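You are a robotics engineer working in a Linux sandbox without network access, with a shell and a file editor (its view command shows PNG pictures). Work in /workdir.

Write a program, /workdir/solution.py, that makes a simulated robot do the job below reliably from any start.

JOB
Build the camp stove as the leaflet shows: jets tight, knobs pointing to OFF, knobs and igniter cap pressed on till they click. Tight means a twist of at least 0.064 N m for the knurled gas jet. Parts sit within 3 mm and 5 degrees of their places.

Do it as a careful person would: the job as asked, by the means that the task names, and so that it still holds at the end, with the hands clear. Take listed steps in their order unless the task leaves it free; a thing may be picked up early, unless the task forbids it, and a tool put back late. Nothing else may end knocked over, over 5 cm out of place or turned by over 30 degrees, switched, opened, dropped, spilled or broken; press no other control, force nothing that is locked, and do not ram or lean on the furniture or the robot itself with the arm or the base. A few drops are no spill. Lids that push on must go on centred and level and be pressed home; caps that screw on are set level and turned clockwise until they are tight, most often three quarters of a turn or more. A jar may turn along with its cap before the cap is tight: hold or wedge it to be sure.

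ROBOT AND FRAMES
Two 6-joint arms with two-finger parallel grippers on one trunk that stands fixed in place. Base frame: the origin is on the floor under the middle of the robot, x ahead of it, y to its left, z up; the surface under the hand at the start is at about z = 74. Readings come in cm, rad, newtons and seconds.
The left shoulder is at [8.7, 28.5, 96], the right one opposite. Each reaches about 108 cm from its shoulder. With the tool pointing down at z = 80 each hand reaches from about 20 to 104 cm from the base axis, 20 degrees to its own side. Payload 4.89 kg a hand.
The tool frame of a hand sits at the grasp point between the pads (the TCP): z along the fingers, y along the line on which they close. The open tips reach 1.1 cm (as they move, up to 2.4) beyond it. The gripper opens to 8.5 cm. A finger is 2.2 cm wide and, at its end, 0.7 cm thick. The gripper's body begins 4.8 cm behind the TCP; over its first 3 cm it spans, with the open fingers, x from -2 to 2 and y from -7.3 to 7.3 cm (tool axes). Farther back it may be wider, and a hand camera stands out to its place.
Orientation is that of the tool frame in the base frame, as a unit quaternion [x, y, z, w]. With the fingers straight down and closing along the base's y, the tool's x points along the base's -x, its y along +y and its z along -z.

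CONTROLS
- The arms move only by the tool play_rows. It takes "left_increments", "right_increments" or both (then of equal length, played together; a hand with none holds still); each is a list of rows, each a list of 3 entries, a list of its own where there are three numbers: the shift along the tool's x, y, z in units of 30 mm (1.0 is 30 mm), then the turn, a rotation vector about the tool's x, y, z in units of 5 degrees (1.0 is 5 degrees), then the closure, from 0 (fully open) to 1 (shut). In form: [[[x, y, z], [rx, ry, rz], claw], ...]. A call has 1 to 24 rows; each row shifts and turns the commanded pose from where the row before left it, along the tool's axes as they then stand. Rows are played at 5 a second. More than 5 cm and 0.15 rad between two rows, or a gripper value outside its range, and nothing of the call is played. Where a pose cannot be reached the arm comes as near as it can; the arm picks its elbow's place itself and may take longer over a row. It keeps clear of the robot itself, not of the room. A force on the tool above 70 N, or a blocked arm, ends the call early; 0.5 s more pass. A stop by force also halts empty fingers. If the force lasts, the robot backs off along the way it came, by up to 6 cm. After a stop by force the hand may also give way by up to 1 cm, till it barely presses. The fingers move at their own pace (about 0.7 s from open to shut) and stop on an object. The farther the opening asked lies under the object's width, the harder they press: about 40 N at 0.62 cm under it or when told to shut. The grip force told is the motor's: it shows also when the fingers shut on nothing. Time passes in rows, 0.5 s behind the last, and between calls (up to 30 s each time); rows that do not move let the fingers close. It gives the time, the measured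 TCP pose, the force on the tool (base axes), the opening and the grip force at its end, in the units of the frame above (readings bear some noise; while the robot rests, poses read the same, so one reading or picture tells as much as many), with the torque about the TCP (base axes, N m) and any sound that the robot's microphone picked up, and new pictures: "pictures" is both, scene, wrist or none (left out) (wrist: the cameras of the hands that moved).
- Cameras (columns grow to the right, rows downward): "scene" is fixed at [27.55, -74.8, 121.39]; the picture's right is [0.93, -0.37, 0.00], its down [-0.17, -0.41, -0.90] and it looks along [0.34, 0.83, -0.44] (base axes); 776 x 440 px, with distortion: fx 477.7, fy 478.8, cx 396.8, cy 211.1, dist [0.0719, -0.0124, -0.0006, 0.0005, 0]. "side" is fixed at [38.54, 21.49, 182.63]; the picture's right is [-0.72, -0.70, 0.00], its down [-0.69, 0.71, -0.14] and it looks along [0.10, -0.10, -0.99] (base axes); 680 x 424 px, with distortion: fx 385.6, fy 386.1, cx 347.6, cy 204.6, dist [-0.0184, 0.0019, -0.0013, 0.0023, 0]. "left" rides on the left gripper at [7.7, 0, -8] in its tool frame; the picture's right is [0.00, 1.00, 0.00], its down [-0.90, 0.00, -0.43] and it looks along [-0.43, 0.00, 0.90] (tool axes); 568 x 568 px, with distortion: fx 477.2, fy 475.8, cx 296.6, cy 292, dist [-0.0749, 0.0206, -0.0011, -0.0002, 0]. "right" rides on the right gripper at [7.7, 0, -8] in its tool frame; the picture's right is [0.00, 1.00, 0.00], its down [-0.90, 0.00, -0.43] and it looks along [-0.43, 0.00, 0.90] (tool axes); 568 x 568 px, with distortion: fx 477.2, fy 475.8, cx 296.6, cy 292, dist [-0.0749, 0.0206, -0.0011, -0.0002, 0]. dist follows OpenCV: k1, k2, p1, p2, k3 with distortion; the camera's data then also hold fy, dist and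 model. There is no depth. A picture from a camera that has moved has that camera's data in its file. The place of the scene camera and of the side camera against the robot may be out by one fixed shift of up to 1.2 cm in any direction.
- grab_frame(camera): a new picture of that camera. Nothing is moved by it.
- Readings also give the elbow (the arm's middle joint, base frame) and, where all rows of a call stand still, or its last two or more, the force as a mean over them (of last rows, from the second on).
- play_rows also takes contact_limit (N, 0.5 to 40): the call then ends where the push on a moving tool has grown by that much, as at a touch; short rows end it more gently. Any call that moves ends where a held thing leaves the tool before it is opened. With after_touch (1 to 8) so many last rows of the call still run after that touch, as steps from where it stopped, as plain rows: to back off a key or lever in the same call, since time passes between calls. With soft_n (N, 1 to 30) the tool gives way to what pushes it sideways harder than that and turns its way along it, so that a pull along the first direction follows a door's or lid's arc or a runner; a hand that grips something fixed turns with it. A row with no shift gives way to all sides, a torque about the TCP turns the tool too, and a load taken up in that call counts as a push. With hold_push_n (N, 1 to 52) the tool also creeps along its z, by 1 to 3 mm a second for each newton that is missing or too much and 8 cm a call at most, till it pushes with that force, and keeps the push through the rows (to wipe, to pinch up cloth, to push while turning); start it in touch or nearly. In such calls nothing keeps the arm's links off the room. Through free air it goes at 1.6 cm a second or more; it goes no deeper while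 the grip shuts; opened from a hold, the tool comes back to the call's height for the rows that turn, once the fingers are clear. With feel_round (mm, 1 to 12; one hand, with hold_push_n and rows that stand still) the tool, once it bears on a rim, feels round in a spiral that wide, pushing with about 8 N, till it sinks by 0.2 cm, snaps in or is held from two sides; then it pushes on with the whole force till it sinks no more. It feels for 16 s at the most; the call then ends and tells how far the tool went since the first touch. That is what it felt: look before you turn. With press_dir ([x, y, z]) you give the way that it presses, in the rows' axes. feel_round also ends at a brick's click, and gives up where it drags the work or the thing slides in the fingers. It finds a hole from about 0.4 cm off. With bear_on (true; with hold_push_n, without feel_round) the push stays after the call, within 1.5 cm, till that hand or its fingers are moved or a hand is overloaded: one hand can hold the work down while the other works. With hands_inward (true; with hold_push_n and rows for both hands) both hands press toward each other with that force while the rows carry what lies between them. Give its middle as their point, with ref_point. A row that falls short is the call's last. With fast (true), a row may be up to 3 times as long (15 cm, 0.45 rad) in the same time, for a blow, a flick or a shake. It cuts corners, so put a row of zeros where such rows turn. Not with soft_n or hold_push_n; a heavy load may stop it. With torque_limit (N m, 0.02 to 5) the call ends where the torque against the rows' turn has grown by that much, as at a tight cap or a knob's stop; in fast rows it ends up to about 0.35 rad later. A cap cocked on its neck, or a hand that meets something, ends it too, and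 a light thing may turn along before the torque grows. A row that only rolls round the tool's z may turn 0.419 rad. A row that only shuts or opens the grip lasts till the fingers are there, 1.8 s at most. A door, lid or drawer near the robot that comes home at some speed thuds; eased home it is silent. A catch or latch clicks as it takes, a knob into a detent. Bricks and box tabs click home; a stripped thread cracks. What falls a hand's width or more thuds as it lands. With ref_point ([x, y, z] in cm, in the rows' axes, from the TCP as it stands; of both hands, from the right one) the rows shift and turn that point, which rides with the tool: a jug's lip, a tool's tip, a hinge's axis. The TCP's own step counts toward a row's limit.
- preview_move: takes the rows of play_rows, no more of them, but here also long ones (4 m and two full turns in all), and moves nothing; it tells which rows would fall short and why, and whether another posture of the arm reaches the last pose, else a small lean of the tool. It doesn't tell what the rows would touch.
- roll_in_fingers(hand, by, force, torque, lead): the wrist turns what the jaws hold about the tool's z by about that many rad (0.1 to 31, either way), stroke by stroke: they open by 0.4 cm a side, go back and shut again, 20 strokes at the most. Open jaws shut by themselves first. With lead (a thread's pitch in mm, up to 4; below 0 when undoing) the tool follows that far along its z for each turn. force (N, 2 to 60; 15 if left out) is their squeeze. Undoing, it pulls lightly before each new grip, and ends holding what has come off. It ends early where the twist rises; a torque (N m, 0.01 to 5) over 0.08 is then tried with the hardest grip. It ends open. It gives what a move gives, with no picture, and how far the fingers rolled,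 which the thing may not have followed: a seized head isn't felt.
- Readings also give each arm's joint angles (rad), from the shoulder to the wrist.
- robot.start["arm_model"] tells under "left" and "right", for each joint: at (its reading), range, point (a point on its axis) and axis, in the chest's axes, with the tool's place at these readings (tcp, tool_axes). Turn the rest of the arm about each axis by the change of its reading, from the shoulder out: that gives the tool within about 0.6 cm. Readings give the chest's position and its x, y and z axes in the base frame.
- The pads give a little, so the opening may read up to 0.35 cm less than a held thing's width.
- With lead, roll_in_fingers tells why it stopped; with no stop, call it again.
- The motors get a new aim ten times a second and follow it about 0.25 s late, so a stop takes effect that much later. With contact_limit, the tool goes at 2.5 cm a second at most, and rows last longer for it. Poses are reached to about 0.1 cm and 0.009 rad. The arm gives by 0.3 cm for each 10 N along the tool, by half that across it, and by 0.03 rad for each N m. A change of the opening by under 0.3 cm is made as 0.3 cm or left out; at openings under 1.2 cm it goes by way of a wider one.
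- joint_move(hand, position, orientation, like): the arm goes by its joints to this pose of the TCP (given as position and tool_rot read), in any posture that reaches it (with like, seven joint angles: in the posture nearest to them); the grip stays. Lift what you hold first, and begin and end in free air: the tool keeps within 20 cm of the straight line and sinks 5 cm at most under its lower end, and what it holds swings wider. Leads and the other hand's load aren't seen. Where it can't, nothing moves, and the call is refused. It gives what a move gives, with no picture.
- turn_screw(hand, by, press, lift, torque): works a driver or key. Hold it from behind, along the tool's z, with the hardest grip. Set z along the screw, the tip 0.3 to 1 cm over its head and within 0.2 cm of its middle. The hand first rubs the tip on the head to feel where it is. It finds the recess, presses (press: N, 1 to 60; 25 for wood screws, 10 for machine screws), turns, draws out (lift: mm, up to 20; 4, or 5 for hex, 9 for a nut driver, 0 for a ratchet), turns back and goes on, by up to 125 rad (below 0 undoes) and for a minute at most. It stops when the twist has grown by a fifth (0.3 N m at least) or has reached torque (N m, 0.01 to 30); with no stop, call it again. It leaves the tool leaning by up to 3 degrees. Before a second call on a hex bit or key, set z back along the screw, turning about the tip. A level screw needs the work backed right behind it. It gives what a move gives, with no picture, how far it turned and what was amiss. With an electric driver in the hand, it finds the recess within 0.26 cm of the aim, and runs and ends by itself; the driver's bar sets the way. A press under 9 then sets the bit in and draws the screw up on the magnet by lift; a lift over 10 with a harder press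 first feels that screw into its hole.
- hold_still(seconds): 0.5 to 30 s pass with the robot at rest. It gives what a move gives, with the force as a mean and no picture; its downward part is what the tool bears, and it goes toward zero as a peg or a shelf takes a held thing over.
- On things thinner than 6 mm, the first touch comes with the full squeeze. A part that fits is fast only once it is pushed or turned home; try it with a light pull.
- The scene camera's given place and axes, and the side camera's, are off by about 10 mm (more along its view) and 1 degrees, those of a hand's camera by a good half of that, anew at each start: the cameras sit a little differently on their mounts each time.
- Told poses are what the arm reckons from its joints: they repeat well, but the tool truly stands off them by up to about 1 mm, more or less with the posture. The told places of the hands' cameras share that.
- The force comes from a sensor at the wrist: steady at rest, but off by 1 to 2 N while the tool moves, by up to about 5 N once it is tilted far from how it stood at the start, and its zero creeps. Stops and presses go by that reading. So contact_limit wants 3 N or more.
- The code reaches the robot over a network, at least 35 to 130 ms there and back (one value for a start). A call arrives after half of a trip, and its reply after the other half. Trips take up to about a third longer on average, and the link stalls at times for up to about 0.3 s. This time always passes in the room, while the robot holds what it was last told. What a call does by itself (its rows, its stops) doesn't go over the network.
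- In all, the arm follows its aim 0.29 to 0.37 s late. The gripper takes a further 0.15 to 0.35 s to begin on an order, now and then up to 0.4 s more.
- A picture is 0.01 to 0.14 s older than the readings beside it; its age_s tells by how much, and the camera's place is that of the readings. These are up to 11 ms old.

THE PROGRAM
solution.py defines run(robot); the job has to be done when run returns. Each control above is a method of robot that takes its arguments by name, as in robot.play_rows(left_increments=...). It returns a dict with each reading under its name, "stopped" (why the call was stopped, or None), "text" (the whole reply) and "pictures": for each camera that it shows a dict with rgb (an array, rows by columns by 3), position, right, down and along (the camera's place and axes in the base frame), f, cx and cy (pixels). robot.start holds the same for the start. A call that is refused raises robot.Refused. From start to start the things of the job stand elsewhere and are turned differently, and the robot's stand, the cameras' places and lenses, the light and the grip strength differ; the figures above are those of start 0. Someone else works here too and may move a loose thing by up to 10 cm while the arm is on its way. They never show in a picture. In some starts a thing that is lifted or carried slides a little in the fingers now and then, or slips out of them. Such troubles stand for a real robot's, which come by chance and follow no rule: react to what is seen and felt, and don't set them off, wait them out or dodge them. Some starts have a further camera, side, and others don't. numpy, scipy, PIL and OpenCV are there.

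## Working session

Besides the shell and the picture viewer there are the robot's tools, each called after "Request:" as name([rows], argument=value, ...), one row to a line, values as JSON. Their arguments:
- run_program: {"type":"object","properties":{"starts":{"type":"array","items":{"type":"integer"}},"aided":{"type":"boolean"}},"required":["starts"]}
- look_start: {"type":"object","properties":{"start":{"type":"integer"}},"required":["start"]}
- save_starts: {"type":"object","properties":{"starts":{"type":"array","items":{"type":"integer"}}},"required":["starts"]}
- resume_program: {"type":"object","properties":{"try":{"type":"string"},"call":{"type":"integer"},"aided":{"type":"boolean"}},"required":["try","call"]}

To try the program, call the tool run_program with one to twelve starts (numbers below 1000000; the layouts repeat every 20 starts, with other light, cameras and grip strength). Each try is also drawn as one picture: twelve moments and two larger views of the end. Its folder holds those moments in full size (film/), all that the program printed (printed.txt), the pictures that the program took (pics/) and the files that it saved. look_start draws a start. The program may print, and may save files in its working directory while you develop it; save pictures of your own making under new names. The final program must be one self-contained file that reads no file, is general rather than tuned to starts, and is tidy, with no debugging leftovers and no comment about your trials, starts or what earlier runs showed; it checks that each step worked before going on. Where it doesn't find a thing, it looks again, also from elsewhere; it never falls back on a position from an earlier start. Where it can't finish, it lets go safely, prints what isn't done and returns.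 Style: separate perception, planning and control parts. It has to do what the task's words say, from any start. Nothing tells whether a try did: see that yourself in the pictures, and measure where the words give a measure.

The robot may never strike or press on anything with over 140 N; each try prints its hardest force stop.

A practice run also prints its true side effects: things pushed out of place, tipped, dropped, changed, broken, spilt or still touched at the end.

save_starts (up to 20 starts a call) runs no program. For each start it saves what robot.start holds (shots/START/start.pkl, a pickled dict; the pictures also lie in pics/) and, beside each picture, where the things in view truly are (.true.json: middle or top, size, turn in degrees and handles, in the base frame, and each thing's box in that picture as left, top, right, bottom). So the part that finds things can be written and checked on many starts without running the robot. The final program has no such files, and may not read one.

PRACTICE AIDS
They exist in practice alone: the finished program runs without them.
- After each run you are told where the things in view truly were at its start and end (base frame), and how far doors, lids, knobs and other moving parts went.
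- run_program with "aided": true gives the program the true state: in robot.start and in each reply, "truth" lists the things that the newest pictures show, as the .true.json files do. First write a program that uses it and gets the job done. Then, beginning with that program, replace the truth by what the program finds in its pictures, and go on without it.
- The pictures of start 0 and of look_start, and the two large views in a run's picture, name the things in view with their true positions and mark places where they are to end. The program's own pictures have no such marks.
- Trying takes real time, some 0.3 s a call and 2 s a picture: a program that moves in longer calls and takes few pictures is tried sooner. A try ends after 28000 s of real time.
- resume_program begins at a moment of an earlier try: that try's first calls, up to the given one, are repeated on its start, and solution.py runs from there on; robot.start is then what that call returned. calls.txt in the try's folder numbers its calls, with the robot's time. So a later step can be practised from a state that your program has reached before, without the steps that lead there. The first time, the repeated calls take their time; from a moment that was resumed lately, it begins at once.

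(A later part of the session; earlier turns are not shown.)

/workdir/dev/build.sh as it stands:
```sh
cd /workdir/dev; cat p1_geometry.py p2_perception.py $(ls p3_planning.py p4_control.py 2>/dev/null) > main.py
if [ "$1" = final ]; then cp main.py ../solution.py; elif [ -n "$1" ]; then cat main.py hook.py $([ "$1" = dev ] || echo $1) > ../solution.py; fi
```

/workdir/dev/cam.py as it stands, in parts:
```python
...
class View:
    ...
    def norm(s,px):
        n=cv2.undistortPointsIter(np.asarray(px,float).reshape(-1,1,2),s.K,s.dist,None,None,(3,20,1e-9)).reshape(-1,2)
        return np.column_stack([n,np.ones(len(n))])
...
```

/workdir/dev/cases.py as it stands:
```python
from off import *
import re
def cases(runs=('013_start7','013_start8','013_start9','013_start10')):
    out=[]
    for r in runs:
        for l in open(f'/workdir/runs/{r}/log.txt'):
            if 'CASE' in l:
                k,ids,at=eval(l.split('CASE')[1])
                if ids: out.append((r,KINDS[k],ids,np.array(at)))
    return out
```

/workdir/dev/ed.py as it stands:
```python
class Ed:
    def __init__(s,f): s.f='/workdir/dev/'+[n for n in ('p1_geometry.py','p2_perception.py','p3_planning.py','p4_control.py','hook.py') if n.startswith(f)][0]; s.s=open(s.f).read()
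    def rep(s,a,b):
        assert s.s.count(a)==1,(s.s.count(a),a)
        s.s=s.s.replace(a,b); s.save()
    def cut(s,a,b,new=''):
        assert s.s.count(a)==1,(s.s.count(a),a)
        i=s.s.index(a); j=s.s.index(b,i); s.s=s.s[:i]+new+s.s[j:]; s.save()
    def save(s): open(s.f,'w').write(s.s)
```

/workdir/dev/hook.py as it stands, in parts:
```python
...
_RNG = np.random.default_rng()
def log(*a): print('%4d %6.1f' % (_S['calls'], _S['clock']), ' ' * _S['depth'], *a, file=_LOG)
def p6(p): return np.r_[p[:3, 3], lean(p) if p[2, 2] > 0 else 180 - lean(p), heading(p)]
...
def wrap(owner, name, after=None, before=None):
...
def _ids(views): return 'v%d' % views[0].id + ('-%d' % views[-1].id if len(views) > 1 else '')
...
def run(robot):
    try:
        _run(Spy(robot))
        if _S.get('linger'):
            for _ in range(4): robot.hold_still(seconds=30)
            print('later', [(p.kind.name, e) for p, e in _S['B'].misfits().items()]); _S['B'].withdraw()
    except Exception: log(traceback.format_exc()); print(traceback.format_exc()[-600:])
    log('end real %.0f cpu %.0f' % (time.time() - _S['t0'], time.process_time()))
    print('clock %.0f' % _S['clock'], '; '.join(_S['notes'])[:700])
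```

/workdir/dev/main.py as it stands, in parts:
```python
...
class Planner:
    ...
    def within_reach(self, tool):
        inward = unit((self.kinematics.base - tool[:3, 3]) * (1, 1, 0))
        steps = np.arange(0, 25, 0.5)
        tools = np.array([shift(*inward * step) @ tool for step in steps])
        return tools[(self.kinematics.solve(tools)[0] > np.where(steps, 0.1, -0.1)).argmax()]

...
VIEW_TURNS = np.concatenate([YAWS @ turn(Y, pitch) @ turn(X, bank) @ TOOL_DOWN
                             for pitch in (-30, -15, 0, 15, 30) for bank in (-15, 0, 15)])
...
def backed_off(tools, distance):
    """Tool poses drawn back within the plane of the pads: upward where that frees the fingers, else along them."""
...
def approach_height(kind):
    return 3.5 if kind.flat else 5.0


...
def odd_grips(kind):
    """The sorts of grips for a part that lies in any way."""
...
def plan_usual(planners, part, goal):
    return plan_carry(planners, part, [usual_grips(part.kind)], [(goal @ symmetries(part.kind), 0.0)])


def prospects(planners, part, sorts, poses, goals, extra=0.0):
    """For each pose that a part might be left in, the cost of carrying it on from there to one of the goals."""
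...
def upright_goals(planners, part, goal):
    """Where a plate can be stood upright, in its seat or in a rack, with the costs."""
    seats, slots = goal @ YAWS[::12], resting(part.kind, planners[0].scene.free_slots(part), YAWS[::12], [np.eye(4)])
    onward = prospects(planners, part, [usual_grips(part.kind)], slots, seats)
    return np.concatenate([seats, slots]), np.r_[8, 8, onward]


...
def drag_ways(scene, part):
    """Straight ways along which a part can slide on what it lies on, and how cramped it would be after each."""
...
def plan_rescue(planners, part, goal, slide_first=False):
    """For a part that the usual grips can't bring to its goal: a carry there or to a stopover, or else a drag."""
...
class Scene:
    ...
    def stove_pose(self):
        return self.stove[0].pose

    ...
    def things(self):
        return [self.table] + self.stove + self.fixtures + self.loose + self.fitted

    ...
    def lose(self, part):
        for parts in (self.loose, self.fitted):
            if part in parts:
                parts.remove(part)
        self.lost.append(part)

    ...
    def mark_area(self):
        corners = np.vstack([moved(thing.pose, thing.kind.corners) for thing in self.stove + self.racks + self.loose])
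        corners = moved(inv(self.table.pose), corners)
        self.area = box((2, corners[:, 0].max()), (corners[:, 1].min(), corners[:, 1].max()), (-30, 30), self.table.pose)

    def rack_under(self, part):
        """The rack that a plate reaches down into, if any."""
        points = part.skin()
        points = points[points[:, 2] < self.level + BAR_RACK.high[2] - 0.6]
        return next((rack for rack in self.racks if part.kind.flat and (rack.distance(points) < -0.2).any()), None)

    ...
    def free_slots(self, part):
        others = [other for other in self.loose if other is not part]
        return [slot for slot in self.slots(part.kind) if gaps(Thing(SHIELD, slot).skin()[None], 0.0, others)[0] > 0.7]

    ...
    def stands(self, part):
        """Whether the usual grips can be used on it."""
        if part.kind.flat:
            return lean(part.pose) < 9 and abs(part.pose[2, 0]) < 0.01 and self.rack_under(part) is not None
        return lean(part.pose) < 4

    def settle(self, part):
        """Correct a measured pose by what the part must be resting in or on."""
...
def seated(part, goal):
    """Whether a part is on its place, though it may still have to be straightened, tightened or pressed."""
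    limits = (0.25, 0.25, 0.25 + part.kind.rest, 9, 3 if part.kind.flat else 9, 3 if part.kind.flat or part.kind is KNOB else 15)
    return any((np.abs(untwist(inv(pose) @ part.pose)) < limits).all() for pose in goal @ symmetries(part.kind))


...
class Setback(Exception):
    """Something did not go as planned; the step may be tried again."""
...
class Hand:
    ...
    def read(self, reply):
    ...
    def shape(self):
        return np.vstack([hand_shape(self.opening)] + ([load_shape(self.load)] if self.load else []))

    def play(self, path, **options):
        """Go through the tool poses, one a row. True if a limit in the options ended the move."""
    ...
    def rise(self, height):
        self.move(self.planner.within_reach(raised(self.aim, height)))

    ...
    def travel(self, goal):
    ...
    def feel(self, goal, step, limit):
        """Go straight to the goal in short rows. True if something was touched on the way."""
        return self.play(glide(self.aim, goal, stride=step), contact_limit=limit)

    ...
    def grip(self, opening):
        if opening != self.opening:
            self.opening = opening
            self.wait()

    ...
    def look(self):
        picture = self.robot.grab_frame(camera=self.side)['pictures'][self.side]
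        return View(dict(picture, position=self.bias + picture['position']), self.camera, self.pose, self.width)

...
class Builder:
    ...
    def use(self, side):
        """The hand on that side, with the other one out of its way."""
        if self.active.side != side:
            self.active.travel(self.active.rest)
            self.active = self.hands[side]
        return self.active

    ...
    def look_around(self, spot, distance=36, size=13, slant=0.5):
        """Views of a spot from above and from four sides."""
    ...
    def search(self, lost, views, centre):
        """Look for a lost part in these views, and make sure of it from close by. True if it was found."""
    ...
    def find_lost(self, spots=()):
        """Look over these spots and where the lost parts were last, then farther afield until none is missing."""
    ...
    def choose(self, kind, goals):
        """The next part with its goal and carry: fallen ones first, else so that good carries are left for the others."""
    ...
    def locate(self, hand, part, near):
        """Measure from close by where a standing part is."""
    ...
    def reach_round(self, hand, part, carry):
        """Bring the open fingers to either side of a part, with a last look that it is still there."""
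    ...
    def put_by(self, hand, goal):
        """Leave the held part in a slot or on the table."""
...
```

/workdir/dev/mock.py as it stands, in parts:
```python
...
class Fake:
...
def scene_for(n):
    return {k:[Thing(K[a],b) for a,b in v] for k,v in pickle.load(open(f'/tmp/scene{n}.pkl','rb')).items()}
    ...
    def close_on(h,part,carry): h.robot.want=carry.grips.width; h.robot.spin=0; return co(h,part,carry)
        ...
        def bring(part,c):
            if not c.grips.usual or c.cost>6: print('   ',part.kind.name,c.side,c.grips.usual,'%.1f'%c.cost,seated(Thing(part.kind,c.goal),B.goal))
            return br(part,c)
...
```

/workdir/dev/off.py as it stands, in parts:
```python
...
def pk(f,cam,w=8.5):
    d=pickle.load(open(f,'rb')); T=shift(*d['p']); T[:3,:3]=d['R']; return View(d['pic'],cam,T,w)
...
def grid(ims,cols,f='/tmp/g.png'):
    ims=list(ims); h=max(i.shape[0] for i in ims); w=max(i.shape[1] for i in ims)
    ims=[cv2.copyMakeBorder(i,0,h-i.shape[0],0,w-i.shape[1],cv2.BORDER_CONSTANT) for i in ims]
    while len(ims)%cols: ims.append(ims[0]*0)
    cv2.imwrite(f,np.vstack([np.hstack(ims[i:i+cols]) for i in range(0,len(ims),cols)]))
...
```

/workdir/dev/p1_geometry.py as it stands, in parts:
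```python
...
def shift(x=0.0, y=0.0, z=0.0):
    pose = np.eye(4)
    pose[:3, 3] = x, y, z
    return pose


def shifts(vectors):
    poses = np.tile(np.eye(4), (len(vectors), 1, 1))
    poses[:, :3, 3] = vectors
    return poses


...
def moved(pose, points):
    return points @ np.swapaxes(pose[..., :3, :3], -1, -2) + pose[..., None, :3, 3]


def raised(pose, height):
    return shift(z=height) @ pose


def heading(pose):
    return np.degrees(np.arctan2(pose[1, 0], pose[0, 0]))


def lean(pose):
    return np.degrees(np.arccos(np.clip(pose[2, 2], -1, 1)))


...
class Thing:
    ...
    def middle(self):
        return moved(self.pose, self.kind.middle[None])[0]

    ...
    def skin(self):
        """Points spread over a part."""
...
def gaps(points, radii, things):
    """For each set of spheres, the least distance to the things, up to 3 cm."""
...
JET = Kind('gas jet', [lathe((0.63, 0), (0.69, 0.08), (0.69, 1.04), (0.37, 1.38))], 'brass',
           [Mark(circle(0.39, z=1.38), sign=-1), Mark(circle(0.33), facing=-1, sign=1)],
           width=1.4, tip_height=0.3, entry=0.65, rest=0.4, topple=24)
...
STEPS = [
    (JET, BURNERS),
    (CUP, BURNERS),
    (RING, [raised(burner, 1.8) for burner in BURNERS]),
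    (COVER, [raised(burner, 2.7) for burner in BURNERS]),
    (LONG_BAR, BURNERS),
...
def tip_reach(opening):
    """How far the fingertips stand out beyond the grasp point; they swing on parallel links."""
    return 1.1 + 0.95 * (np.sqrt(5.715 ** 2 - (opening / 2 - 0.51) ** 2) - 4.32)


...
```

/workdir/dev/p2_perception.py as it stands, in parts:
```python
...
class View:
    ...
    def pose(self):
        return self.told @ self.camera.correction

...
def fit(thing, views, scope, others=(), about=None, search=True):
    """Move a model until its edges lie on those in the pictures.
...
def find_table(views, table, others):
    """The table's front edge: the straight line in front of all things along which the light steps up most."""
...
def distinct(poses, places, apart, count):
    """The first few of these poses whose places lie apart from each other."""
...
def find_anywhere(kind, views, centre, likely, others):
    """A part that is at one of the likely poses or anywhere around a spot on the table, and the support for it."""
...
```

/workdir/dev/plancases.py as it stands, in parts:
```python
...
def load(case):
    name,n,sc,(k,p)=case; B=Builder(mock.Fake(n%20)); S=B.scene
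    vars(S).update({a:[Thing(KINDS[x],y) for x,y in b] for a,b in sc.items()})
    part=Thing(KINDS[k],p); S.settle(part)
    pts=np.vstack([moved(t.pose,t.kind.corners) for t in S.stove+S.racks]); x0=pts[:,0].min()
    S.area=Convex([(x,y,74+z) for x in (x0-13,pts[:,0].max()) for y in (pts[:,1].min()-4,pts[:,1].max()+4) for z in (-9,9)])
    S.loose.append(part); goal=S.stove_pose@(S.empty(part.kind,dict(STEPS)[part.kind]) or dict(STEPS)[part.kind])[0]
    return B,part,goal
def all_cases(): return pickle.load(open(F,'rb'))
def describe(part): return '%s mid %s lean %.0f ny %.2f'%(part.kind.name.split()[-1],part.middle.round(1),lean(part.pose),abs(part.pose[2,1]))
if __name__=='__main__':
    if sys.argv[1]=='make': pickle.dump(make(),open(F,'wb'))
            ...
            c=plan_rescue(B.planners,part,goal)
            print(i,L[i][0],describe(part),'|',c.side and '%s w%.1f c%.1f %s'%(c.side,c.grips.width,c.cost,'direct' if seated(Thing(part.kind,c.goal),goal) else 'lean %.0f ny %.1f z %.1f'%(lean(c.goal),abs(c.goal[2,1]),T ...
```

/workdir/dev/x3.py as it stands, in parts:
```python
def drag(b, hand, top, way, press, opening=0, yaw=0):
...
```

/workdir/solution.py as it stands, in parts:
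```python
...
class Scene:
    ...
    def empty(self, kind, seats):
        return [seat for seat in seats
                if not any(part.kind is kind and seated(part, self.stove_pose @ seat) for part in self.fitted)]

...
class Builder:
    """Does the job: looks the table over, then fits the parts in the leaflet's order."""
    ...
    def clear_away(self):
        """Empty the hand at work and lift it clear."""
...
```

```bash
cd /workdir/dev; cat > /tmp/e2.py <<'EOF'
import sys; sys.path.insert(0,'/workdir/dev')
from ed import Ed
e=Ed('p4')
e.rep("inv(self.pose) @ carry.source @ carry.grasp)","inv(self.pose) @ carry.way[-1])")
e.rep('''        width = carry.grips.width
        self.grip(max(width - 0.8, 0))
        if not max(0.7 * width - 0.05, width - 0.4) < self.width < width + 0.2:
''','''        width = carry.grips.width
        self.grip(max(width - 0.8, 0))
        if not max(0.7 * width - 0.05, width - 0.4) < self.width < width + 0.2:
            self.grip(carry.grips.opening)
''')
e.rep("ATTEMPTS = 12   # for each part","ATTEMPTS = 20   # for each part")
e.rep('''        self.trouble = None   # the last setback, until it has been made good
''','''        self.trouble = None   # the last setback, until it has been made good
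        self.fumbles = 0      # failed grasps in a row
''')
e.rep('''        scene.mark_area()

''','''        scene.table.pose = find_table(views, scene.level, scene.screens())
        scene.mark_area()

''')
e.cut("    def search(self, lost, views, centre):","    def find_lost(",'''    def search(self, lost, views, centre, needed):
        """Look for a lost part in these views, and make sure of it from close by."""
        scene, kind = self.scene, lost.kind
        likely = [lost.pose] + [scene.stove_pose @ seat for seat in dict(STEPS)[kind]] + (scene.free_slots(lost) if kind.flat else [])
        part, merit = find_anywhere(kind, views, np.r_[centre[:2], scene.level], likely, scene.screens())
        for _ in range(2):
            if merit < 0.25:
                return
            centre = part.middle
            scene.loose.append(part)
            try:
                views = self.look_around(centre, 15 + 1.3 * kind.radius, kind.radius + 0.5, 0.7)
            finally:
                scene.loose.remove(part)
            part, merit = find_anywhere(kind, views, np.r_[centre[:2], scene.level], [part.pose], scene.screens())
            if merit > needed and norm(part.middle - centre) < 4:
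                scene.settle(part)
                scene.loose.append(part)
                return scene.lost.remove(lost)

''')
e.rep("for distance in (36, 29):","for distance, needed in ((36, 0.42), (29, 0.33)):")
e.rep("self.search(lost, views, visited[-1])","self.search(lost, views, visited[-1], needed)")
e.cut("    def choose(self, kind, goals):","    def locate(",'''    def choose(self, kind, goals):
        """The next part with its goal and plan: fallen ones first, else so that good carries are left for the others."""
        scene = self.scene
        parts = [part for part in scene.loose if part.kind is kind]
        for part, goal in itertools.product(parts, goals):
            if seated(part, goal):
                part.pose = goal
                return part, goal, plan_usual(self.planners, part, goal)
        for part in parts:
            if not scene.stands(part):
                return part, goals[0], plan_rescue(self.planners, part, goals[0], self.fumbles >= 2)
        carries = [[plan_usual(self.planners, part, goal) for goal in goals] for part in parts]
        outward = [norm(part.middle - scene.rack_under(part).middle) if kind.flat else 0 for part in parts]
        order = min(itertools.permutations(range(len(parts))), key=lambda order: sum(
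            min(carries[i][j].cost, 99) * 0.9 ** j for j, i in enumerate(order[:len(goals)])) - 0.5 * outward[order[0]])
        part, carry = parts[order[0]], carries[order[0]][0]
        return part, goals[0], carry if carry.side else plan_rescue(self.planners, part, goals[0])

''')
e.cut("    def reach_round(self, hand, part, carry):","    def put_by(",'''    def reach_round(self, hand, part, carry):
        """Bring the open fingers to either side of a part, with a last look that it is still there."""
        kind, tool, screens = part.kind, carry.way[0], self.scene.screens()
        hand.grip(carry.grips.opening)
        hand.travel(backed_off(tool, approach_height(kind)))
        if carry.grips.usual and not seated(part, carry.goal):
            if fit(part, [hand.look()], (0.3, 0.3, 0, 5 * kind.flat, 0, 0), screens)[1] < 0.2:
                raise Setback('the %s is not where it was' % kind.name)
        if hand.feel(tool, 0.5, 6) and norm(hand.pose[:3, 3] - tool[:3, 3]) > 0.25:
            raise Setback('something is under the fingers')
        if len(carry.way) > 1 and hand.play(carry.way[1:], contact_limit=7):
            hand.play(carry.way[::-1][np.argmin(norm(carry.way[::-1, :3, 3] - hand.aim[:3, 3], axis=1)):])
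            raise Setback('the %s is caught' % kind.name)

    def take(self, hand, part, carry, grasp):
        """Reach round a part and grasp it if asked to; if that fails, it has to be looked at afresh."""
        try:
            self.reach_round(hand, part, carry)
            if grasp:
                hand.close_on(part, carry)
            self.fumbles = 0
        except Setback:
            self.fumbles += 1
            self.scene.lose(part)
            raise

    def lift(self, hand):
        """Lift the held part with care; it may be caught on something."""
        if hand.feel(hand.planner.within_reach(raised(hand.aim, approach_height(hand.load.kind))), 0.5, 7):
            raise Setback('the %s is caught' % hand.load.kind.name)

    def slide(self, part, drag):
        """Drag a part along, stroke by stroke, with the shut fingertips bearing lightly on it."""
        hand, strokes = self.use(drag.side), int(np.ceil(norm(drag.way) / 6))
        hand.grip(0)
        hand.travel(backed_off(drag.tool, 4))
        hand.feel(backed_off(drag.tool, 1), 0.5, 3)
        self.scene.lose(part)
        self.fumbles = 0
        for depth in [2.5] + [1.2] * (strokes - 1):
            if not hand.feel(raised(hand.aim, -depth), 0.2, 3):
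                break
            hand.play([raised(hand.aim, -0.12)] * 2)
            if hand.feel(shift(*drag.way / strokes) @ hand.aim, 0.5, 8):
                break
            part.pose = shift(*drag.way / strokes) @ part.pose
            hand.play([raised(hand.aim, 0.6)] * 2)
        hand.rise(4)

''')
e.rep('''        in_place = seated(part, self.goal)
        self.reach_round(hand, part, carry)
        if in_place and kind is not JET:
            return True
        hand.close_on(part, carry)
''','''        in_place = seated(part, self.goal)
        self.take(hand, part, carry, grasp=kind is JET or not in_place)
        if not hand.load:
            return True
''')
e.cut("        part, self.goal, carry = self.choose(","        hand = self.active\n        low","""        part, self.goal, plan = self.choose(kind, [scene.stove_pose @ seat for seat in seats])
        if plan.side and isinstance(plan, Carry) and plan.grips.usual and not seated(part, self.goal):
            hand = self.use(plan.side)
            hand.grip(plan.grips.opening)
            self.locate(hand, part, plan.way[0])
            plan = plan_usual([hand.planner], part, self.goal)
            plan = plan if plan.side else plan_rescue(self.planners, part, self.goal)
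        if not plan.side:
            scene.lose(part)
            raise Setback('the %s is out of reach' % kind.name)
        if isinstance(plan, Drag):
            self.slide(part, plan)
        elif self.bring(part, plan):
            self.secure(part, plan.grips)

    def secure(self, part, grips):
        \"\"\"See that the part which was just left sits right, and press it home if it has to click.\"\"\"
        scene, kind = self.scene, part.kind
""")
e.rep("""        hand = self.active
        low = hand.aim
        if kind.flat and carry.grips.usual:""","""        hand, low = self.active, self.active.aim
        if kind.flat and grips.usual:""")
e.rep("""            hand.grip(carry.grips.opening)
            self.inspect""","""            hand.grip(grips.opening)
            self.inspect""")
e.rep("""        except Setback as setback:
            self.trouble = setback""","""        except (Setback, ValueError, cv2.error) as setback:   # the last two come of pictures that show too little
            self.trouble = setback""")
e=Ed('hook')
e.rep("'from', p6(c.source @ c.grasp)","'HOOK' * (len(c.way) > 1), 'from', p6(c.way[0])")
e.rep("lambda r, kind, views, *a: log('ANYWHERE', kind.name, _ids(views), 'mid', r[0].middle, 'z', r[0].pose[:3, 2], 'y', r[0].pose[:3, 1], 'm%.2f' % r[1]))",
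"lambda r, kind, views, *a: log('ANYWHERE', kind.name, _ids(views), *(['mid', r[0].middle, 'z', r[0].pose[:3, 2], 'y', r[0].pose[:3, 1]] if r[0] else []), 'm%.2f' % r[1]))")
e.rep("wrap(Builder, 'park',","wrap(Builder, 'slide', None, lambda b, p, d: log('DRAG', d.side, p6(d.tool), 'way', d.way, 'cost %.1f' % d.cost))\nwrap(globals(), 'find_table', lambda r, *a: log('table', p6(r)))\nwrap(Builder, 'park',")
e.rep("area=b.scene.area.corners,","area=b.scene.area.corners, table=b.scene.table.pose,")
e.rep("lambda r, b, count, action, *a: b.trouble and _S['notes']","lambda r, b, count, action, *a: b.trouble and (isinstance(b.trouble, Setback) or log('EXC', *traceback.format_exception(b.trouble)[-4:]) or 1) and _S['notes']")
EOF
python /tmp/e2.py; sh build.sh
cat > /tmp/t12.py <<'EOF'
import sys; sys.path.insert(0,'/workdir/dev')
from off import *
import mock
out={}
for n in range(12):
    cams,S=pickle.load(open(f'/tmp/sv{n}.pkl','rb')); A=[pk(f'/workdir/runs/010_start{n}/sv_{h}{i}.pkl',cams[h]) for h in 'lr' for i in range(4)]
    sc=mock.scene_for(n); oth=sc['stove']+sc['fixtures']+sc['loose']; t=time.time()
    P=find_table(A,74,oth); out[n]=P; print(n,P[0,3],heading(P).round(1),round(time.time()-t,1),end=' | ')
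pickle.dump(out,open('/workdir/dev/tables.pkl','wb'))
EOF
python /tmp/t12.py
python - <<'EOF'
import re
s=open('/workdir/dev/plancases.py').read()
a=s.index("    pts=np.vstack"); b=s.index("    S.loose.append(part)")
s=s[:a]+"    S.table.pose=pickle.load(open('/workdir/dev/tables.pkl','rb')).get(n%20,shift(S.stove_pose[0,3]-27,0,74)); keep=S.loose; S.loose=keep+(mock.scene_for(n)['loose'] if n<12 else [part]); S.mark_area(); S.loose=keep\n"+s[b:]
a=s.index("            print(i,L[i][0]")
s=s[:a]+"            print(i,describe(part),'|',tell(c,part,goal),'%.0fs'%(time.time()-t),flush=True)\n"
s=s.replace("if __name__","""def tell(c,part,goal):
    if not c.side: return 'NONE'
    if isinstance(c,Drag): return 'DRAG %s %s c%.1f'%(c.side[0],c.way[:2],c.cost)
    return '%s w%.1f%s c%.1f %s'%(c.side[0],c.grips.width,' HOOK'*(len(c.way)>1),c.cost,'direct' if seated(Thing(part.kind,c.goal),goal) else 'lean %.0f ny %.1f'%(lean(c.goal),abs(c.goal[2,1])))
if __name__""")
open('/workdir/dev/plancases.py','w').write(s)
EOF
export OMP_NUM_THREADS=1; (timeout 550 python plancases.py h0 > /tmp/a.txt 2>&1 &  timeout 550 python plancases.py h1 > /tmp/b.txt 2>&1; wait); sort -n /tmp/a.txt /tmp/b.txt | sed 's/  */ /g'
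```

```text
0 36.0 0.0 1.0 | 1 46.0 0.0 0.9 | 2 55.25 -1.0 0.9 | 3 41.0 0.0 0.8 | 4 55.5 0.0 0.9 | 5 36.25 0.0 0.8 | 6 55.75 0.0 0.9 | 7 41.25 0.0 0.9 | 8 41.0 0.0 0.9 | 9 56.0 0.0 0.9 | 10 50.75 0.0 0.9 | 11 45.5 -0.5 0.8 | 0 jet mid [56.8 14.1 79.5] lean 90 ny 0.02 | l w1.4 c5.7 lean 12 ny 0.0 4s
3 ring mid [ 45.7 -12.8 74.8] lean 180 ny 0.00 | r w5.2 c5.0 lean 60 ny 0.0 4s
5 bar mid [64.1 -8. 82. ] lean 0 ny 0.00 | l w0.4 c3.2 lean 0 ny 0.0 2s
7 bar mid [64.1 -8. 82. ] lean 0 ny 0.00 | l w0.4 c2.8 lean 0 ny 0.0 3s
8 cap mid [61.7 10.8 79.7] lean 90 ny 0.04 | DRAG l [-5. 2.] c1.7 8s
11 shield mid [69.6 -8.7 84.3] lean 30 ny 0.50 | l w0.3 c3.7 lean 0 ny 0.0 7s
12 shield mid [ 73.6 -31.8 79.2] lean 6 ny 0.11 | r w0.3 HOOK c16.2 lean 90 ny 0.0 5s
13 shield mid [ 73.9 -35.9 79.2] lean 6 ny 0.10 | NONE 5s
14 shield mid [ 71.9 -26.5 79.8] lean 14 ny 0.25 | r w0.3 c2.1 lean 0 ny 0.0 7s
21 bar mid [71. 9.3 82.7] lean 11 ny 0.09 | l w0.4 c3.4 lean 0 ny 0.0 3s
22 bar mid [71. 9. 82.7] lean 9 ny 0.01 | l w0.4 c3.2 lean 0 ny 0.0 4s
23 cap mid [58.4 11.1 74.9] lean 90 ny 0.02 | l w1.5 c7.1 lean 90 ny 0.0 4s
25 knob mid [ 58.4 -15.6 75.6] lean 90 ny 0.50 | r w3.2 c3.3 lean 21 ny 0.0 5s
26 shield mid [ 78. -12.2 84.9] lean 0 ny 0.00 | l w0.3 c3.0 lean 0 ny 0.0 7s
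27 shield mid [80.2 8. 84.2] lean 7 ny 0.04 | r w0.3 c2.0 lean 0 ny 0.0 7s
28 shield mid [70.4 19.9 78.1] lean 28 ny 0.47 | l w0.3 c6.0 lean 0 ny 0.0 5s
29 shield mid [ 73.4 -29.6 76.2] lean 90 ny 1.00 | DRAG r [-3. -1.] c11.0 13s
34 cover mid [79.6 -5.4 80.2] lean 166 ny 0.06 | l w4.6 c7.0 lean 60 ny 0.0 4s
35 bar mid [81.7 33.4 76.2] lean 90 ny 1.00 | DRAG l [-6. 1.] c12.9 4s
37 bar mid [82.2 -0.7 82. ] lean 7 ny 0.13 | l w0.4 c2.8 lean 0 ny 0.0 2s
38 cap mid [ 76.8 -23. 74.9] lean 90 ny 0.00 | r w1.8 c5.1 lean 0 ny 0.0 3s
41 shield mid [ 86.1 -14.1 78.3] lean 76 ny 0.86 | l w0.3 c9.7 lean 0 ny 0.0 2s
42 shield mid [95.2 15.7 75.7] lean 109 ny 0.95 | DRAG l [5. 0.] c40.4 7s
43 shield mid [82.5 -1.4 83.8] lean 22 ny 0.36 | l w0.3 c6.2 lean 0 ny 0.0 4s
44 shield mid [ 87.9 -24.5 76.2] lean 90 ny 1.00 | r w0.3 HOOK c16.6 lean 0 ny 0.0 3s
46 jet mid [72. -0.2 79.5] lean 90 ny 0.01 | l w1.4 c4.1 lean 90 ny 0.0 5s
49 cover mid [71.1 6.2 79.6] lean 180 ny 0.00 | l w4.6 c7.3 lean 60 ny 0.0 4s
50 bar mid [83.5 31.8 74.2] lean 90 ny 1.00 | DRAG l [-29. 1.] c9.4 4s
51 bar mid [74.6 18.7 82.7] lean 8 ny 0.01 | l w0.4 c3.0 lean 0 ny 0.0 2s
56 shield mid [ 83.7 -22.6 80.3] lean 23 ny 0.40 | r w0.3 HOOK c8.2 lean 0 ny 0.0 3s
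57 shield mid [ 85.7 -18. 79.2] lean 6 ny 0.11 | r w0.3 c2.1 lean 0 ny 0.0 4s
58 shield mid [ 79.7 -16.1 80.7] lean 12 ny 0.20 | r w0.3 c2.4 lean 0 ny 0.0 6s
59 bar mid [77.7 16.6 75.3] lean 89 ny 0.98 | NONE 4s
60 bar mid [71.4 33.1 75.3] lean 111 ny 0.93 | l w1.0 c23.7 lean 90 ny 1.0 2s
61 cover mid [61.9 -3.9 76.3] lean 90 ny 0.00 | DRAG l [-5. 6.] c0.6 10s
```

```bash
cd /workdir/dev; cat > top.py <<'EOF'
"""Top view of plan cases: python top.py idx..."""
from plancases import *
def top(S,part,extra=(),size=30,px=520):
    im=np.full((px,px,3),255,np.uint8); c=part.middle; k=px/2/size
    def P(p): return np.column_stack([px/2-(p[:,1]-c[1])*k,px/2-(p[:,0]-c[0])*k]).astype(np.int32)
    for t in S.things()+list(extra):
        for s in t.kind.solids:
            cv2.polylines(im,[cv2.convexHull(P(moved(t.pose,s.corners)))],True,(0,0,255) if t is part else (255,0,0) if t in extra else (0,0,0),1)
    return im
if __name__=='__main__':
    L=all_cases(); ims=[]
    for i in map(int,sys.argv[1:]):
        B,part,goal=load(L[i]); ims.append(top(B.scene,part,size=22)); w,c=drag_ways(B.scene,part); print(i,L[i][0],len(w),w[:6,:2].tolist(),moved(part.pose,part.kind.corners)[:,2].round(1)[::4])
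    grid(ims,3)
EOF
python top.py 59 42 60
```

```text
59 016_start16@471 3 [[-2.0, 0.0], [-4.0, 0.0], [-6.0, 0.0]] [76.6 76.6 76.6 76.6 76.4 74.5 74.4]
42 9:42 40 [[5.0, 0.0], [5.0, -2.0], [5.0, 2.0], [5.0, 4.0], [6.0, -4.0], [5.0, 6.0]] [77.2 74.4 74.1]
60 016_start17@369 40 [[-24.0, 4.0], [-22.0, 4.0], [-26.0, 3.0], [11.0, -6.0], [-28.0, 1.0], [-28.0, 3.0]] [74.5 74.1 74.  76.3 76.3 76.3 76.3]
```

View /tmp/g.png

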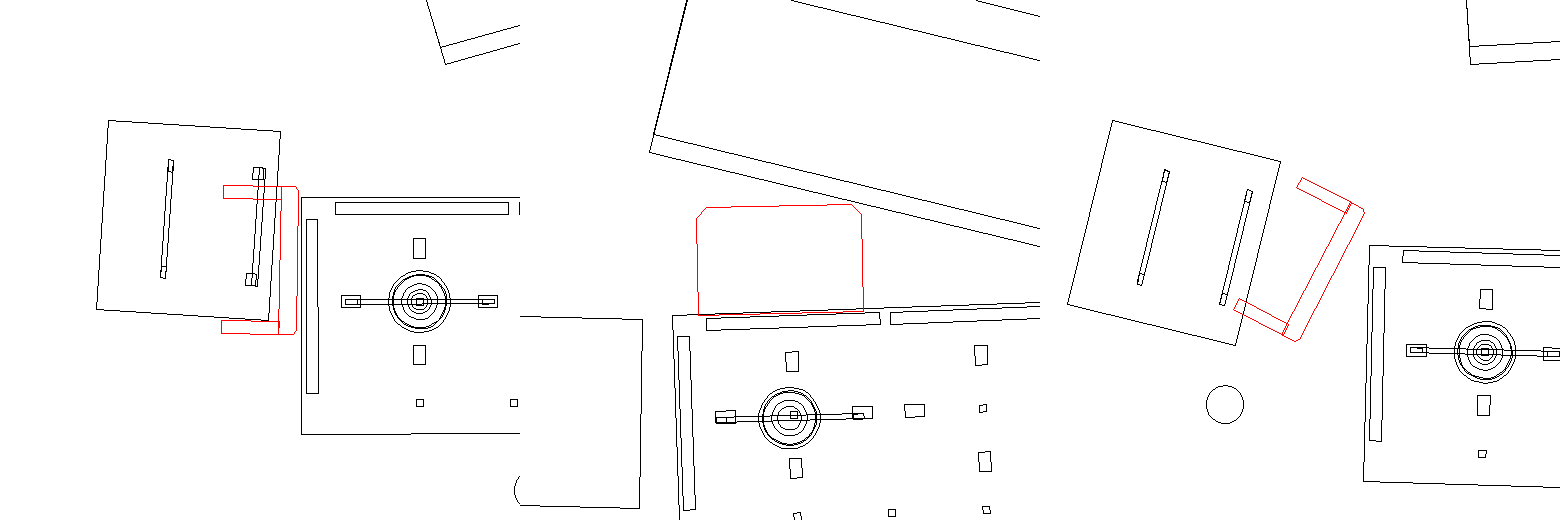

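```bash
cd /workdir/dev; cat > /tmp/e3.py <<'EOF'
import sys; sys.path.insert(0,'/workdir/dev')
from ed import Ed
e=Ed('p3')
e.rep("""    clear = gaps(ways[:, None] + skin + 0.1 * Z, 0.0, others)
""","""    clear = np.array([gaps(ways[:, None] + skin + 0.1 * Z, 0.0, [thing]) for thing in others]).T
""")
e.rep("((clear > min(clear[start], 0.2) - 0.1) & (borne","((clear > np.minimum(clear[start], 0.2) - 0.1).all(1) & (borne")
e.cut("    skin, centre = part.skin(), part.middle\n","    tips = shape[","""    spots = part.middle + 0.7 * np.array([0 * X, X, Y, -X, -Y])
    if kind.flat:
        costs += prospects(planners, part, odd_grips(kind), shifts(ways) @ part.pose, *upright_goals(planners, part, goal))
        spots = np.array(sorted(part.skin(), key=lambda point: norm(point - part.middle)))
        spots = distinct(spots, spots, 2.2, 9)
    spots = (spots[:, None] + np.outer(np.arange(0, 3, 0.2), Z)).reshape(-1, 3)
    tools = (shifts(spots)[:, None] @ VIEW_TURNS[::2] @ shift(z=-tip_reach(0))).reshape(-1, 4, 4)
""")
e.rep("[:, 0, :2] - centre[:2], axis=1)","[:, 0, :2] - part.middle[:2], axis=1)")
EOF
python /tmp/e3.py; sh build.sh; python plancases.py 59 42 60 29 35 50 8 61
```

```text
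59 bar mid [77.7 16.6 75.3] lean 89 ny 0.98 | DRAG l [-2.  0.] c44.2 4s
42 shield mid [95.2 15.7 75.7] lean 109 ny 0.95 | DRAG l [ 2. 20.] c41.6 8s
60 bar mid [71.4 33.1 75.3] lean 111 ny 0.93 | l w1.0 c23.7 lean 90 ny 1.0 2s
29 shield mid [ 73.4 -29.6  76.2] lean 90 ny 1.00 | DRAG r [-3. -1.] c11.0 14s
35 bar mid [81.7 33.4 76.2] lean 90 ny 1.00 | DRAG l [-6.  1.] c12.9 5s
50 bar mid [83.5 31.8 74.2] lean 90 ny 1.00 | DRAG l [-29.   1.] c9.4 5s
8 cap mid [61.7 10.8 79.7] lean 90 ny 0.04 | DRAG l [-5.  2.] c1.7 7s
61 cover mid [61.9 -3.9 76.3] lean 90 ny 0.00 | DRAG l [-6.  7.] c0.7 9s
```

```bash
cd /workdir/dev; python - <<'EOF'
from ed import Ed
e=Ed('hook')
e.rep("    if _RNG.random() < _S['rate'] and","    if _RNG.random() < (_S['rate'](part) if callable(_S['rate']) else _S['rate']) and")
EOF
cat > x_many.py <<'EOF'
_CNT = {}
def _rate(part):
    key = (part.kind.name, len(_S['B'].scene.fitted)); _CNT[key] = _CNT.get(key, 0) + 1
    return 0.0 if _CNT[key] > 1 else 0.9 if part.kind.flat else 0.4
_S['rate'] = _rate
Builder.screw_in = lambda b, h: None
Builder.check_stove = lambda b, s: None
Builder.ATTEMPTS = 10
_fill = Builder.fill
def _fill2(b, kind, seats):
    while True:
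        try: return _fill(b, kind, seats)
        except Impasse as e:
            log('IMPASSE', e); _S['notes'].append('IMPASSE@%d' % _S['calls']); sc = b.scene; b.clear_away()
            bad = [p for p in sc.lost + sc.loose if p.kind is kind and (p in sc.lost or not sc.stands(p))][:1]
            for p in bad: (sc.lost if p in sc.lost else sc.loose).remove(p); sc.fixtures.append(p)
            sc.fitted.append(Thing(kind, sc.stove_pose @ sc.empty(kind, seats)[0]))
            if not kind.flat: raise
Builder.fill = _fill2
_print = print
def print(*a): _print(*[x.replace('fake; ', '').replace(':the part slipped out of the fingers', '') if isinstance(x, str) else x for x in a])
EOF
sed -i "s/'; '.join(_S\['notes'\])\[:700\])/'; '.join(n for n in _S['notes'] if n != 'fake').replace(':the part slipped out of the fingers', '')[:900], 'fakes', _S['notes'].count('fake'))/" hook.py
sed -i '/^_print = print/,$d' x_many.py; sh build.sh x_many.py; python -c "import ast;ast.parse(open('../solution.py').read())"; timeout 500 python mock.py 3 | tail
```

```text
3 explored 336 34 1
3 rows 4145 calls 741 pics 178 sim 1274 cpu 31
```

Request:
run_program(starts=[21,23,24,26])

```text
start 21: the program ran to its end; ended at 2785 s after 1243 calls; force stops 0; side effects: none; picture: runs/018_start21/film.png
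truly, at the start (base frame, cm): stove case middle [67.6, 0.2, 77.1], turned -88.0 degrees; wind shield middle [81.5, -28.1, 79.2], turned -11.0 degrees; wind shield middle [80.9, -31.7, 79.2], turned -11.0 degrees; wind shield middle [80.2, -35.2, 79.2], turned -11.0 degrees; wind shield middle [79.6, -38.7, 79.2], turned -11.0 degrees; long pot bar middle [76.9, 34.7, 77.7], turned 1.0 degrees; short pot bar middle [77.0, 31.1, 77.7], turned 1.0 degrees; burner cup middle [78.8, 44.0, 75.2], turned -5.0 degrees; flame ring middle [51.5, 5.5, 74.7], turned -40.0 degrees; burner cover middle [63.8, 41.6, 74.7], turned -64.0 degrees; long pot bar middle [77.0, 27.5, 77.7], turned 1.0 degrees; short pot bar middle [77.0, 23.9, 77.7], turned 1.0 degrees; burner cup middle [64.5, -34.6, 75.2], turned 152.0 degrees; flame ring middle [61.9, -26.0, 74.7], turned 73.0 degrees; burner cover middle [54.2, -42.8, 74.7], turned -3.0 degrees; knurled gas jet middle [85.1, -0.5, 74.7], turned -50.0 degrees
truly, at the end (base frame, cm): stove case middle [67.7, 0.1, 77.1], turned -88.0 degrees; wind shield middle [76.6, -6.3, 83.5], turned -88.0 degrees; wind shield middle [69.1, -15.9, 83.6], turned 2.0 degrees; wind shield middle [67.7, 18.6, 83.5], turned 2.0 degrees; wind shield middle [82.9, 1.3, 74.1], turned 91.0 degrees; long pot bar middle [68.5, 9.1, 82.0], turned -88.0 degrees; short pot bar middle [69.1, -6.9, 82.7], turned 2.0 degrees; burner cup middle [68.6, 9.0, 80.0], turned -51.0 degrees; flame ring middle [68.6, 9.1, 81.3], turned -21.0 degrees; burner cover middle [68.7, 9.1, 82.2], turned -83.0 degrees; long pot bar middle [69.5, -6.8, 82.0], turned -88.0 degrees; short pot bar middle [68.6, 9.1, 82.0], turned 2.0 degrees; burner cup middle [69.2, -6.9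, 80.0], turned -161.0 degrees; flame ring middle [69.1, -6.9, 81.3], turned 75.0 degrees; burner cover middle [69.1, -6.9, 82.2], turned 29.0 degrees; knurled gas jet middle [68.5, 9.1, 79.9], turned 14.0 degrees
clock 2785 jet@65; cover@197; bar@273; bar@302:the long pot bar is caught; bar@430; knob@539; shield@627; shield@722; shield@755:the wind shield is caught; shield@786:the wind shield is caught; shield@850:the wind shield is caught; shield@880:the wind shield is caught; shield@943:the wind shield is caught; shield@973:the wind shield is caught; IMPASSE@1006; shield@1019; shield@1198 fakes 9

start 23: the program ran to its end; ended at 8610 s after 3624 calls; force stops 0; side effects: none; picture: runs/018_start23/film.png
truly, at the start (base frame, cm): stove case middle [61.3, -0.5, 77.1], turned -88.0 degrees; wind shield middle [68.1, -29.1, 79.2], turned 29.0 degrees; wind shield middle [69.8, -32.2, 79.2], turned 29.0 degrees; wind shield middle [71.5, -35.4, 79.2], turned 29.0 degrees; wind shield middle [73.2, -38.6, 79.2], turned 29.0 degrees; long pot bar middle [68.6, 39.3, 77.7], turned 8.0 degrees; short pot bar middle [69.1, 35.7, 77.7], turned 8.0 degrees; burner cup middle [79.6, -3.7, 75.2], turned -157.0 degrees; flame ring middle [48.4, 23.4, 74.7], turned 174.0 degrees; burner cover middle [47.6, 34.9, 74.7], turned 154.0 degrees; long pot bar middle [69.6, 32.1, 77.7], turned 8.0 degrees; short pot bar middle [70.1, 28.5, 77.7], turned 8.0 degrees; burner cup middle [45.7, -21.2, 75.2], turned 164.0 degrees; flame ring middle [46.9, -30.4, 74.7], turned 61.0 degrees; burner cover middle [53.7, -40.4, 74.7], turned -12.0 degrees; knurled gas jet middle [57.0, 32.1, 74.7], turned -98.0 degrees
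truly, at the end (base frame, cm): 
clock 8610 ring@153; cover@196; bar@256; bar@400; bar@510; bar@779:the fingers did not close on the short p; bar@1019:the fingers did not close on the short p; bar@1263:the fingers did not close on the short p; bar@1524:the fingers did not close on the short p; bar@1792:something is under the fingers; bar@2037:the fingers did not close on the short p; bar@2305:the fingers did not close on the short p; bar@2542:the fingers did not close on the short p; bar@2797:the fingers did not close on the short p; IMPASSE@2797; knob@2876; shield@2938; shield@3026; shield@3052:there is no clear way; shield@3079:the wind shield is caught; shield@3145:the wind shield is caught; shield@3175:the wind shield is caught; shield@3205:the wind shield is caught; shield@3268:the wind shield is caught; shield@3297:the wind shield is caught; IMPASSE@3297; shield@3317:the wind shield is not where it was; shield@3352; shield@3 fakes 9

start 24: the program ran to its end; ended at 2488 s after 1081 calls; force stops 0; side effects: none; picture: runs/018_start24/film.png
truly, at the start (base frame, cm): stove case middle [80.9, 4.6, 77.1], turned -82.0 degrees; wind shield middle [86.1, -21.3, 79.2], turned 3.0 degrees; wind shield middle [86.3, -24.9, 79.2], turned 3.0 degrees; wind shield middle [86.5, -28.5, 79.2], turned 3.0 degrees; wind shield middle [86.7, -32.1, 79.2], turned 3.0 degrees; long pot bar middle [84.4, 39.7, 77.7], turned 4.0 degrees; short pot bar middle [84.6, 36.1, 77.7], turned 4.0 degrees; burner cup middle [71.1, 50.4, 75.2], turned -23.0 degrees; flame ring middle [68.1, 38.3, 74.7], turned 53.0 degrees; burner cover middle [93.8, 50.6, 74.7], turned -174.0 degrees; long pot bar middle [84.9, 32.5, 77.7], turned 4.0 degrees; short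 pot bar middle [85.1, 28.9, 77.7], turned 4.0 degrees; burner cup middle [61.6, -19.0, 75.2], turned 107.0 degrees; flame ring middle [77.2, -42.2, 74.7], turned -50.0 degrees; burner cover middle [66.3, -34.6, 74.7], turned -170.0 degrees; knurled gas jet middle [61.6, 27.5, 74.7], turned 169.0 degrees
truly, at the end (base frame, cm): stove case middle [80.9, 4.6, 77.1], turned -82.0 degrees; wind shield middle [88.7, 14.4, 83.5], turned -82.0 degrees; wind shield middle [83.9, -11.3, 83.5], turned 8.0 degrees; wind shield middle [79.1, 22.5, 83.5], turned -172.0 degrees; wind shield middle [89.6, -15.1, 76.9], turned 8.0 degrees; long pot bar middle [81.2, 13.6, 82.0], turned 98.0 degrees; short pot bar middle [83.1, -2.3, 82.0], turned 8.0 degrees; burner cup middle [80.8, 13.5, 80.0], turned -56.0 degrees; flame ring middle [80.8, 13.6, 81.3], turned 32.0 degrees; burner cover middle [80.7, 13.6, 82.2], turned 163.0 degrees; long pot bar middle [83.0, -2.3, 82.0], turned -82.0 degrees; short pot bar middle [80.8, 13.6, 82.7], turned 8.0 degrees; burner cup middle [83.0, -2.4, 80.0], turned 104.0 degrees; flame ring middle [83.1, -2.4, 81.3], turned -10.0 degrees; burner cover middle [83.1, -2.4, 82.2], turned -147.0 degrees; knurled gas jet middle [80.8, 13.6, 79.9], turned 168.0 degrees
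clock 2488 cup@94; ring@188; bar@270; bar@426; shield@613; shield@636:the wind shield is out of reach; shield@659:the wind shield is out of reach; shield@684:the wind shield is out of reach; shield@707:the wind shield is out of reach; shield@731:the wind shield is out of reach; shield@757:the wind shield is out of reach; shield@784:the wind shield is out of reach; shield@810:the wind shield is out of reach; shield@838:the wind shield is out of reach; IMPASSE@838; shield@889; shield@919:the fingers did not close on the wind sh fakes 6

start 26: the program ran to its end; ended at 4733 s after 1828 calls; force stops 0; side effects: none; picture: runs/018_start26/film.png
truly, at the start (base frame, cm): stove case middle [77.6, -1.2, 77.1], turned -91.0 degrees; wind shield middle [93.4, -25.4, 79.2], turned -4.0 degrees; wind shield middle [93.1, -28.9, 79.2], turned -4.0 degrees; wind shield middle [92.9, -32.5, 79.2], turned -4.0 degrees; wind shield middle [92.6, -36.1, 79.2], turned -4.0 degrees; long pot bar middle [84.7, 36.6, 77.7], turned 4.0 degrees; short pot bar middle [85.0, 33.0, 77.7], turned 4.0 degrees; burner cup middle [71.8, 23.6, 75.2], turned -136.0 degrees; flame ring middle [64.0, 28.7, 74.7], turned 91.0 degrees; burner cover middle [67.0, 40.5, 74.7], turned -144.0 degrees; long pot bar middle [85.2, 29.4, 77.7], turned 4.0 degrees; short pot bar middle [85.5, 25.8, 77.7], turned 4.0 degrees; burner cup middle [93.3, -5.5, 75.2], turned -168.0 degrees; flame ring middle [61.2, -20.5, 74.7], turned -161.0 degrees; burner cover middle [67.7, -29.8, 74.7], turned -80.0 degrees; knurled gas jet middle [71.9, 32.0, 74.7], turned 140.0 degrees
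truly, at the end (base frame, cm): stove case middle [77.6, -1.1, 77.1], turned -91.0 degrees; wind shield middle [87.0, 7.5, 83.6], turned 89.0 degrees; wind shield middle [94.5, -27.7, 79.2], turned -14.0 degrees; wind shield middle [93.8, -30.3, 79.2], turned -14.0 degrees; wind shield middle [87.0, -8.1, 83.5], turned 89.0 degrees; long pot bar middle [78.7, 7.8, 82.0], turned -91.0 degrees; short pot bar middle [78.9, 7.8, 82.8], turned -1.0 degrees; burner cup middle [79.0, 7.7, 80.0], turned -92.0 degrees; flame ring middle [79.0, 7.7, 81.3], turned 24.0 degrees; burner cover middle [78.9, 7.7, 82.2], turned 177.0 degrees; long pot bar middle [79.4, -10.0, 79.5], turned 96.0 degrees; short pot bar middle [78.8, -8.3, 82.0], turned 179.0 degrees; burner cup middle [78.6, -8.3, 80.0], turned -154.0 degrees; flame ring middle [78.6, -8.2, 81.3], turned -165.0 degrees; burner cover middle [78.6, -8.2, 82.2], turned -66.0 degrees; gas knob middle [70.1, -8.1, 79.7], turned -92.0 degrees
clock 4733 ring@134; cover@241; bar@347; bar@459; IMPASSE@771; bar@785; bar@852:the fingers did not close on the short p; bar@934; cap@996; knob@1079; shield@1144; shield@1223; shield@1289:the fingers did not close on the wind sh; shield@1367:the wind shield is out of reach; shield@1392:the wind shield is out of reach; shield@1418:the wind shield is out of reach; shield@1442:the wind shield is out of reach; shield@1469:the wind shield is out of reach; shield@1494:the wind shield is out of reach; shield@1516:the wind shield is out of reach; shield@1540:the wind shield is out of reach; shield@1564:the wind shield is out of reach; shield@1589:the wind shield is out of reach; IMPASSE@1589; shield@1601:the wind shield is out of reach; shield@1626:the wind shield is out of reach; shield@1652:the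 wind shield is out of reach; shield@1677:the wind shield is out of reach; shield@1701:the wind shield is out o fakes 10
```

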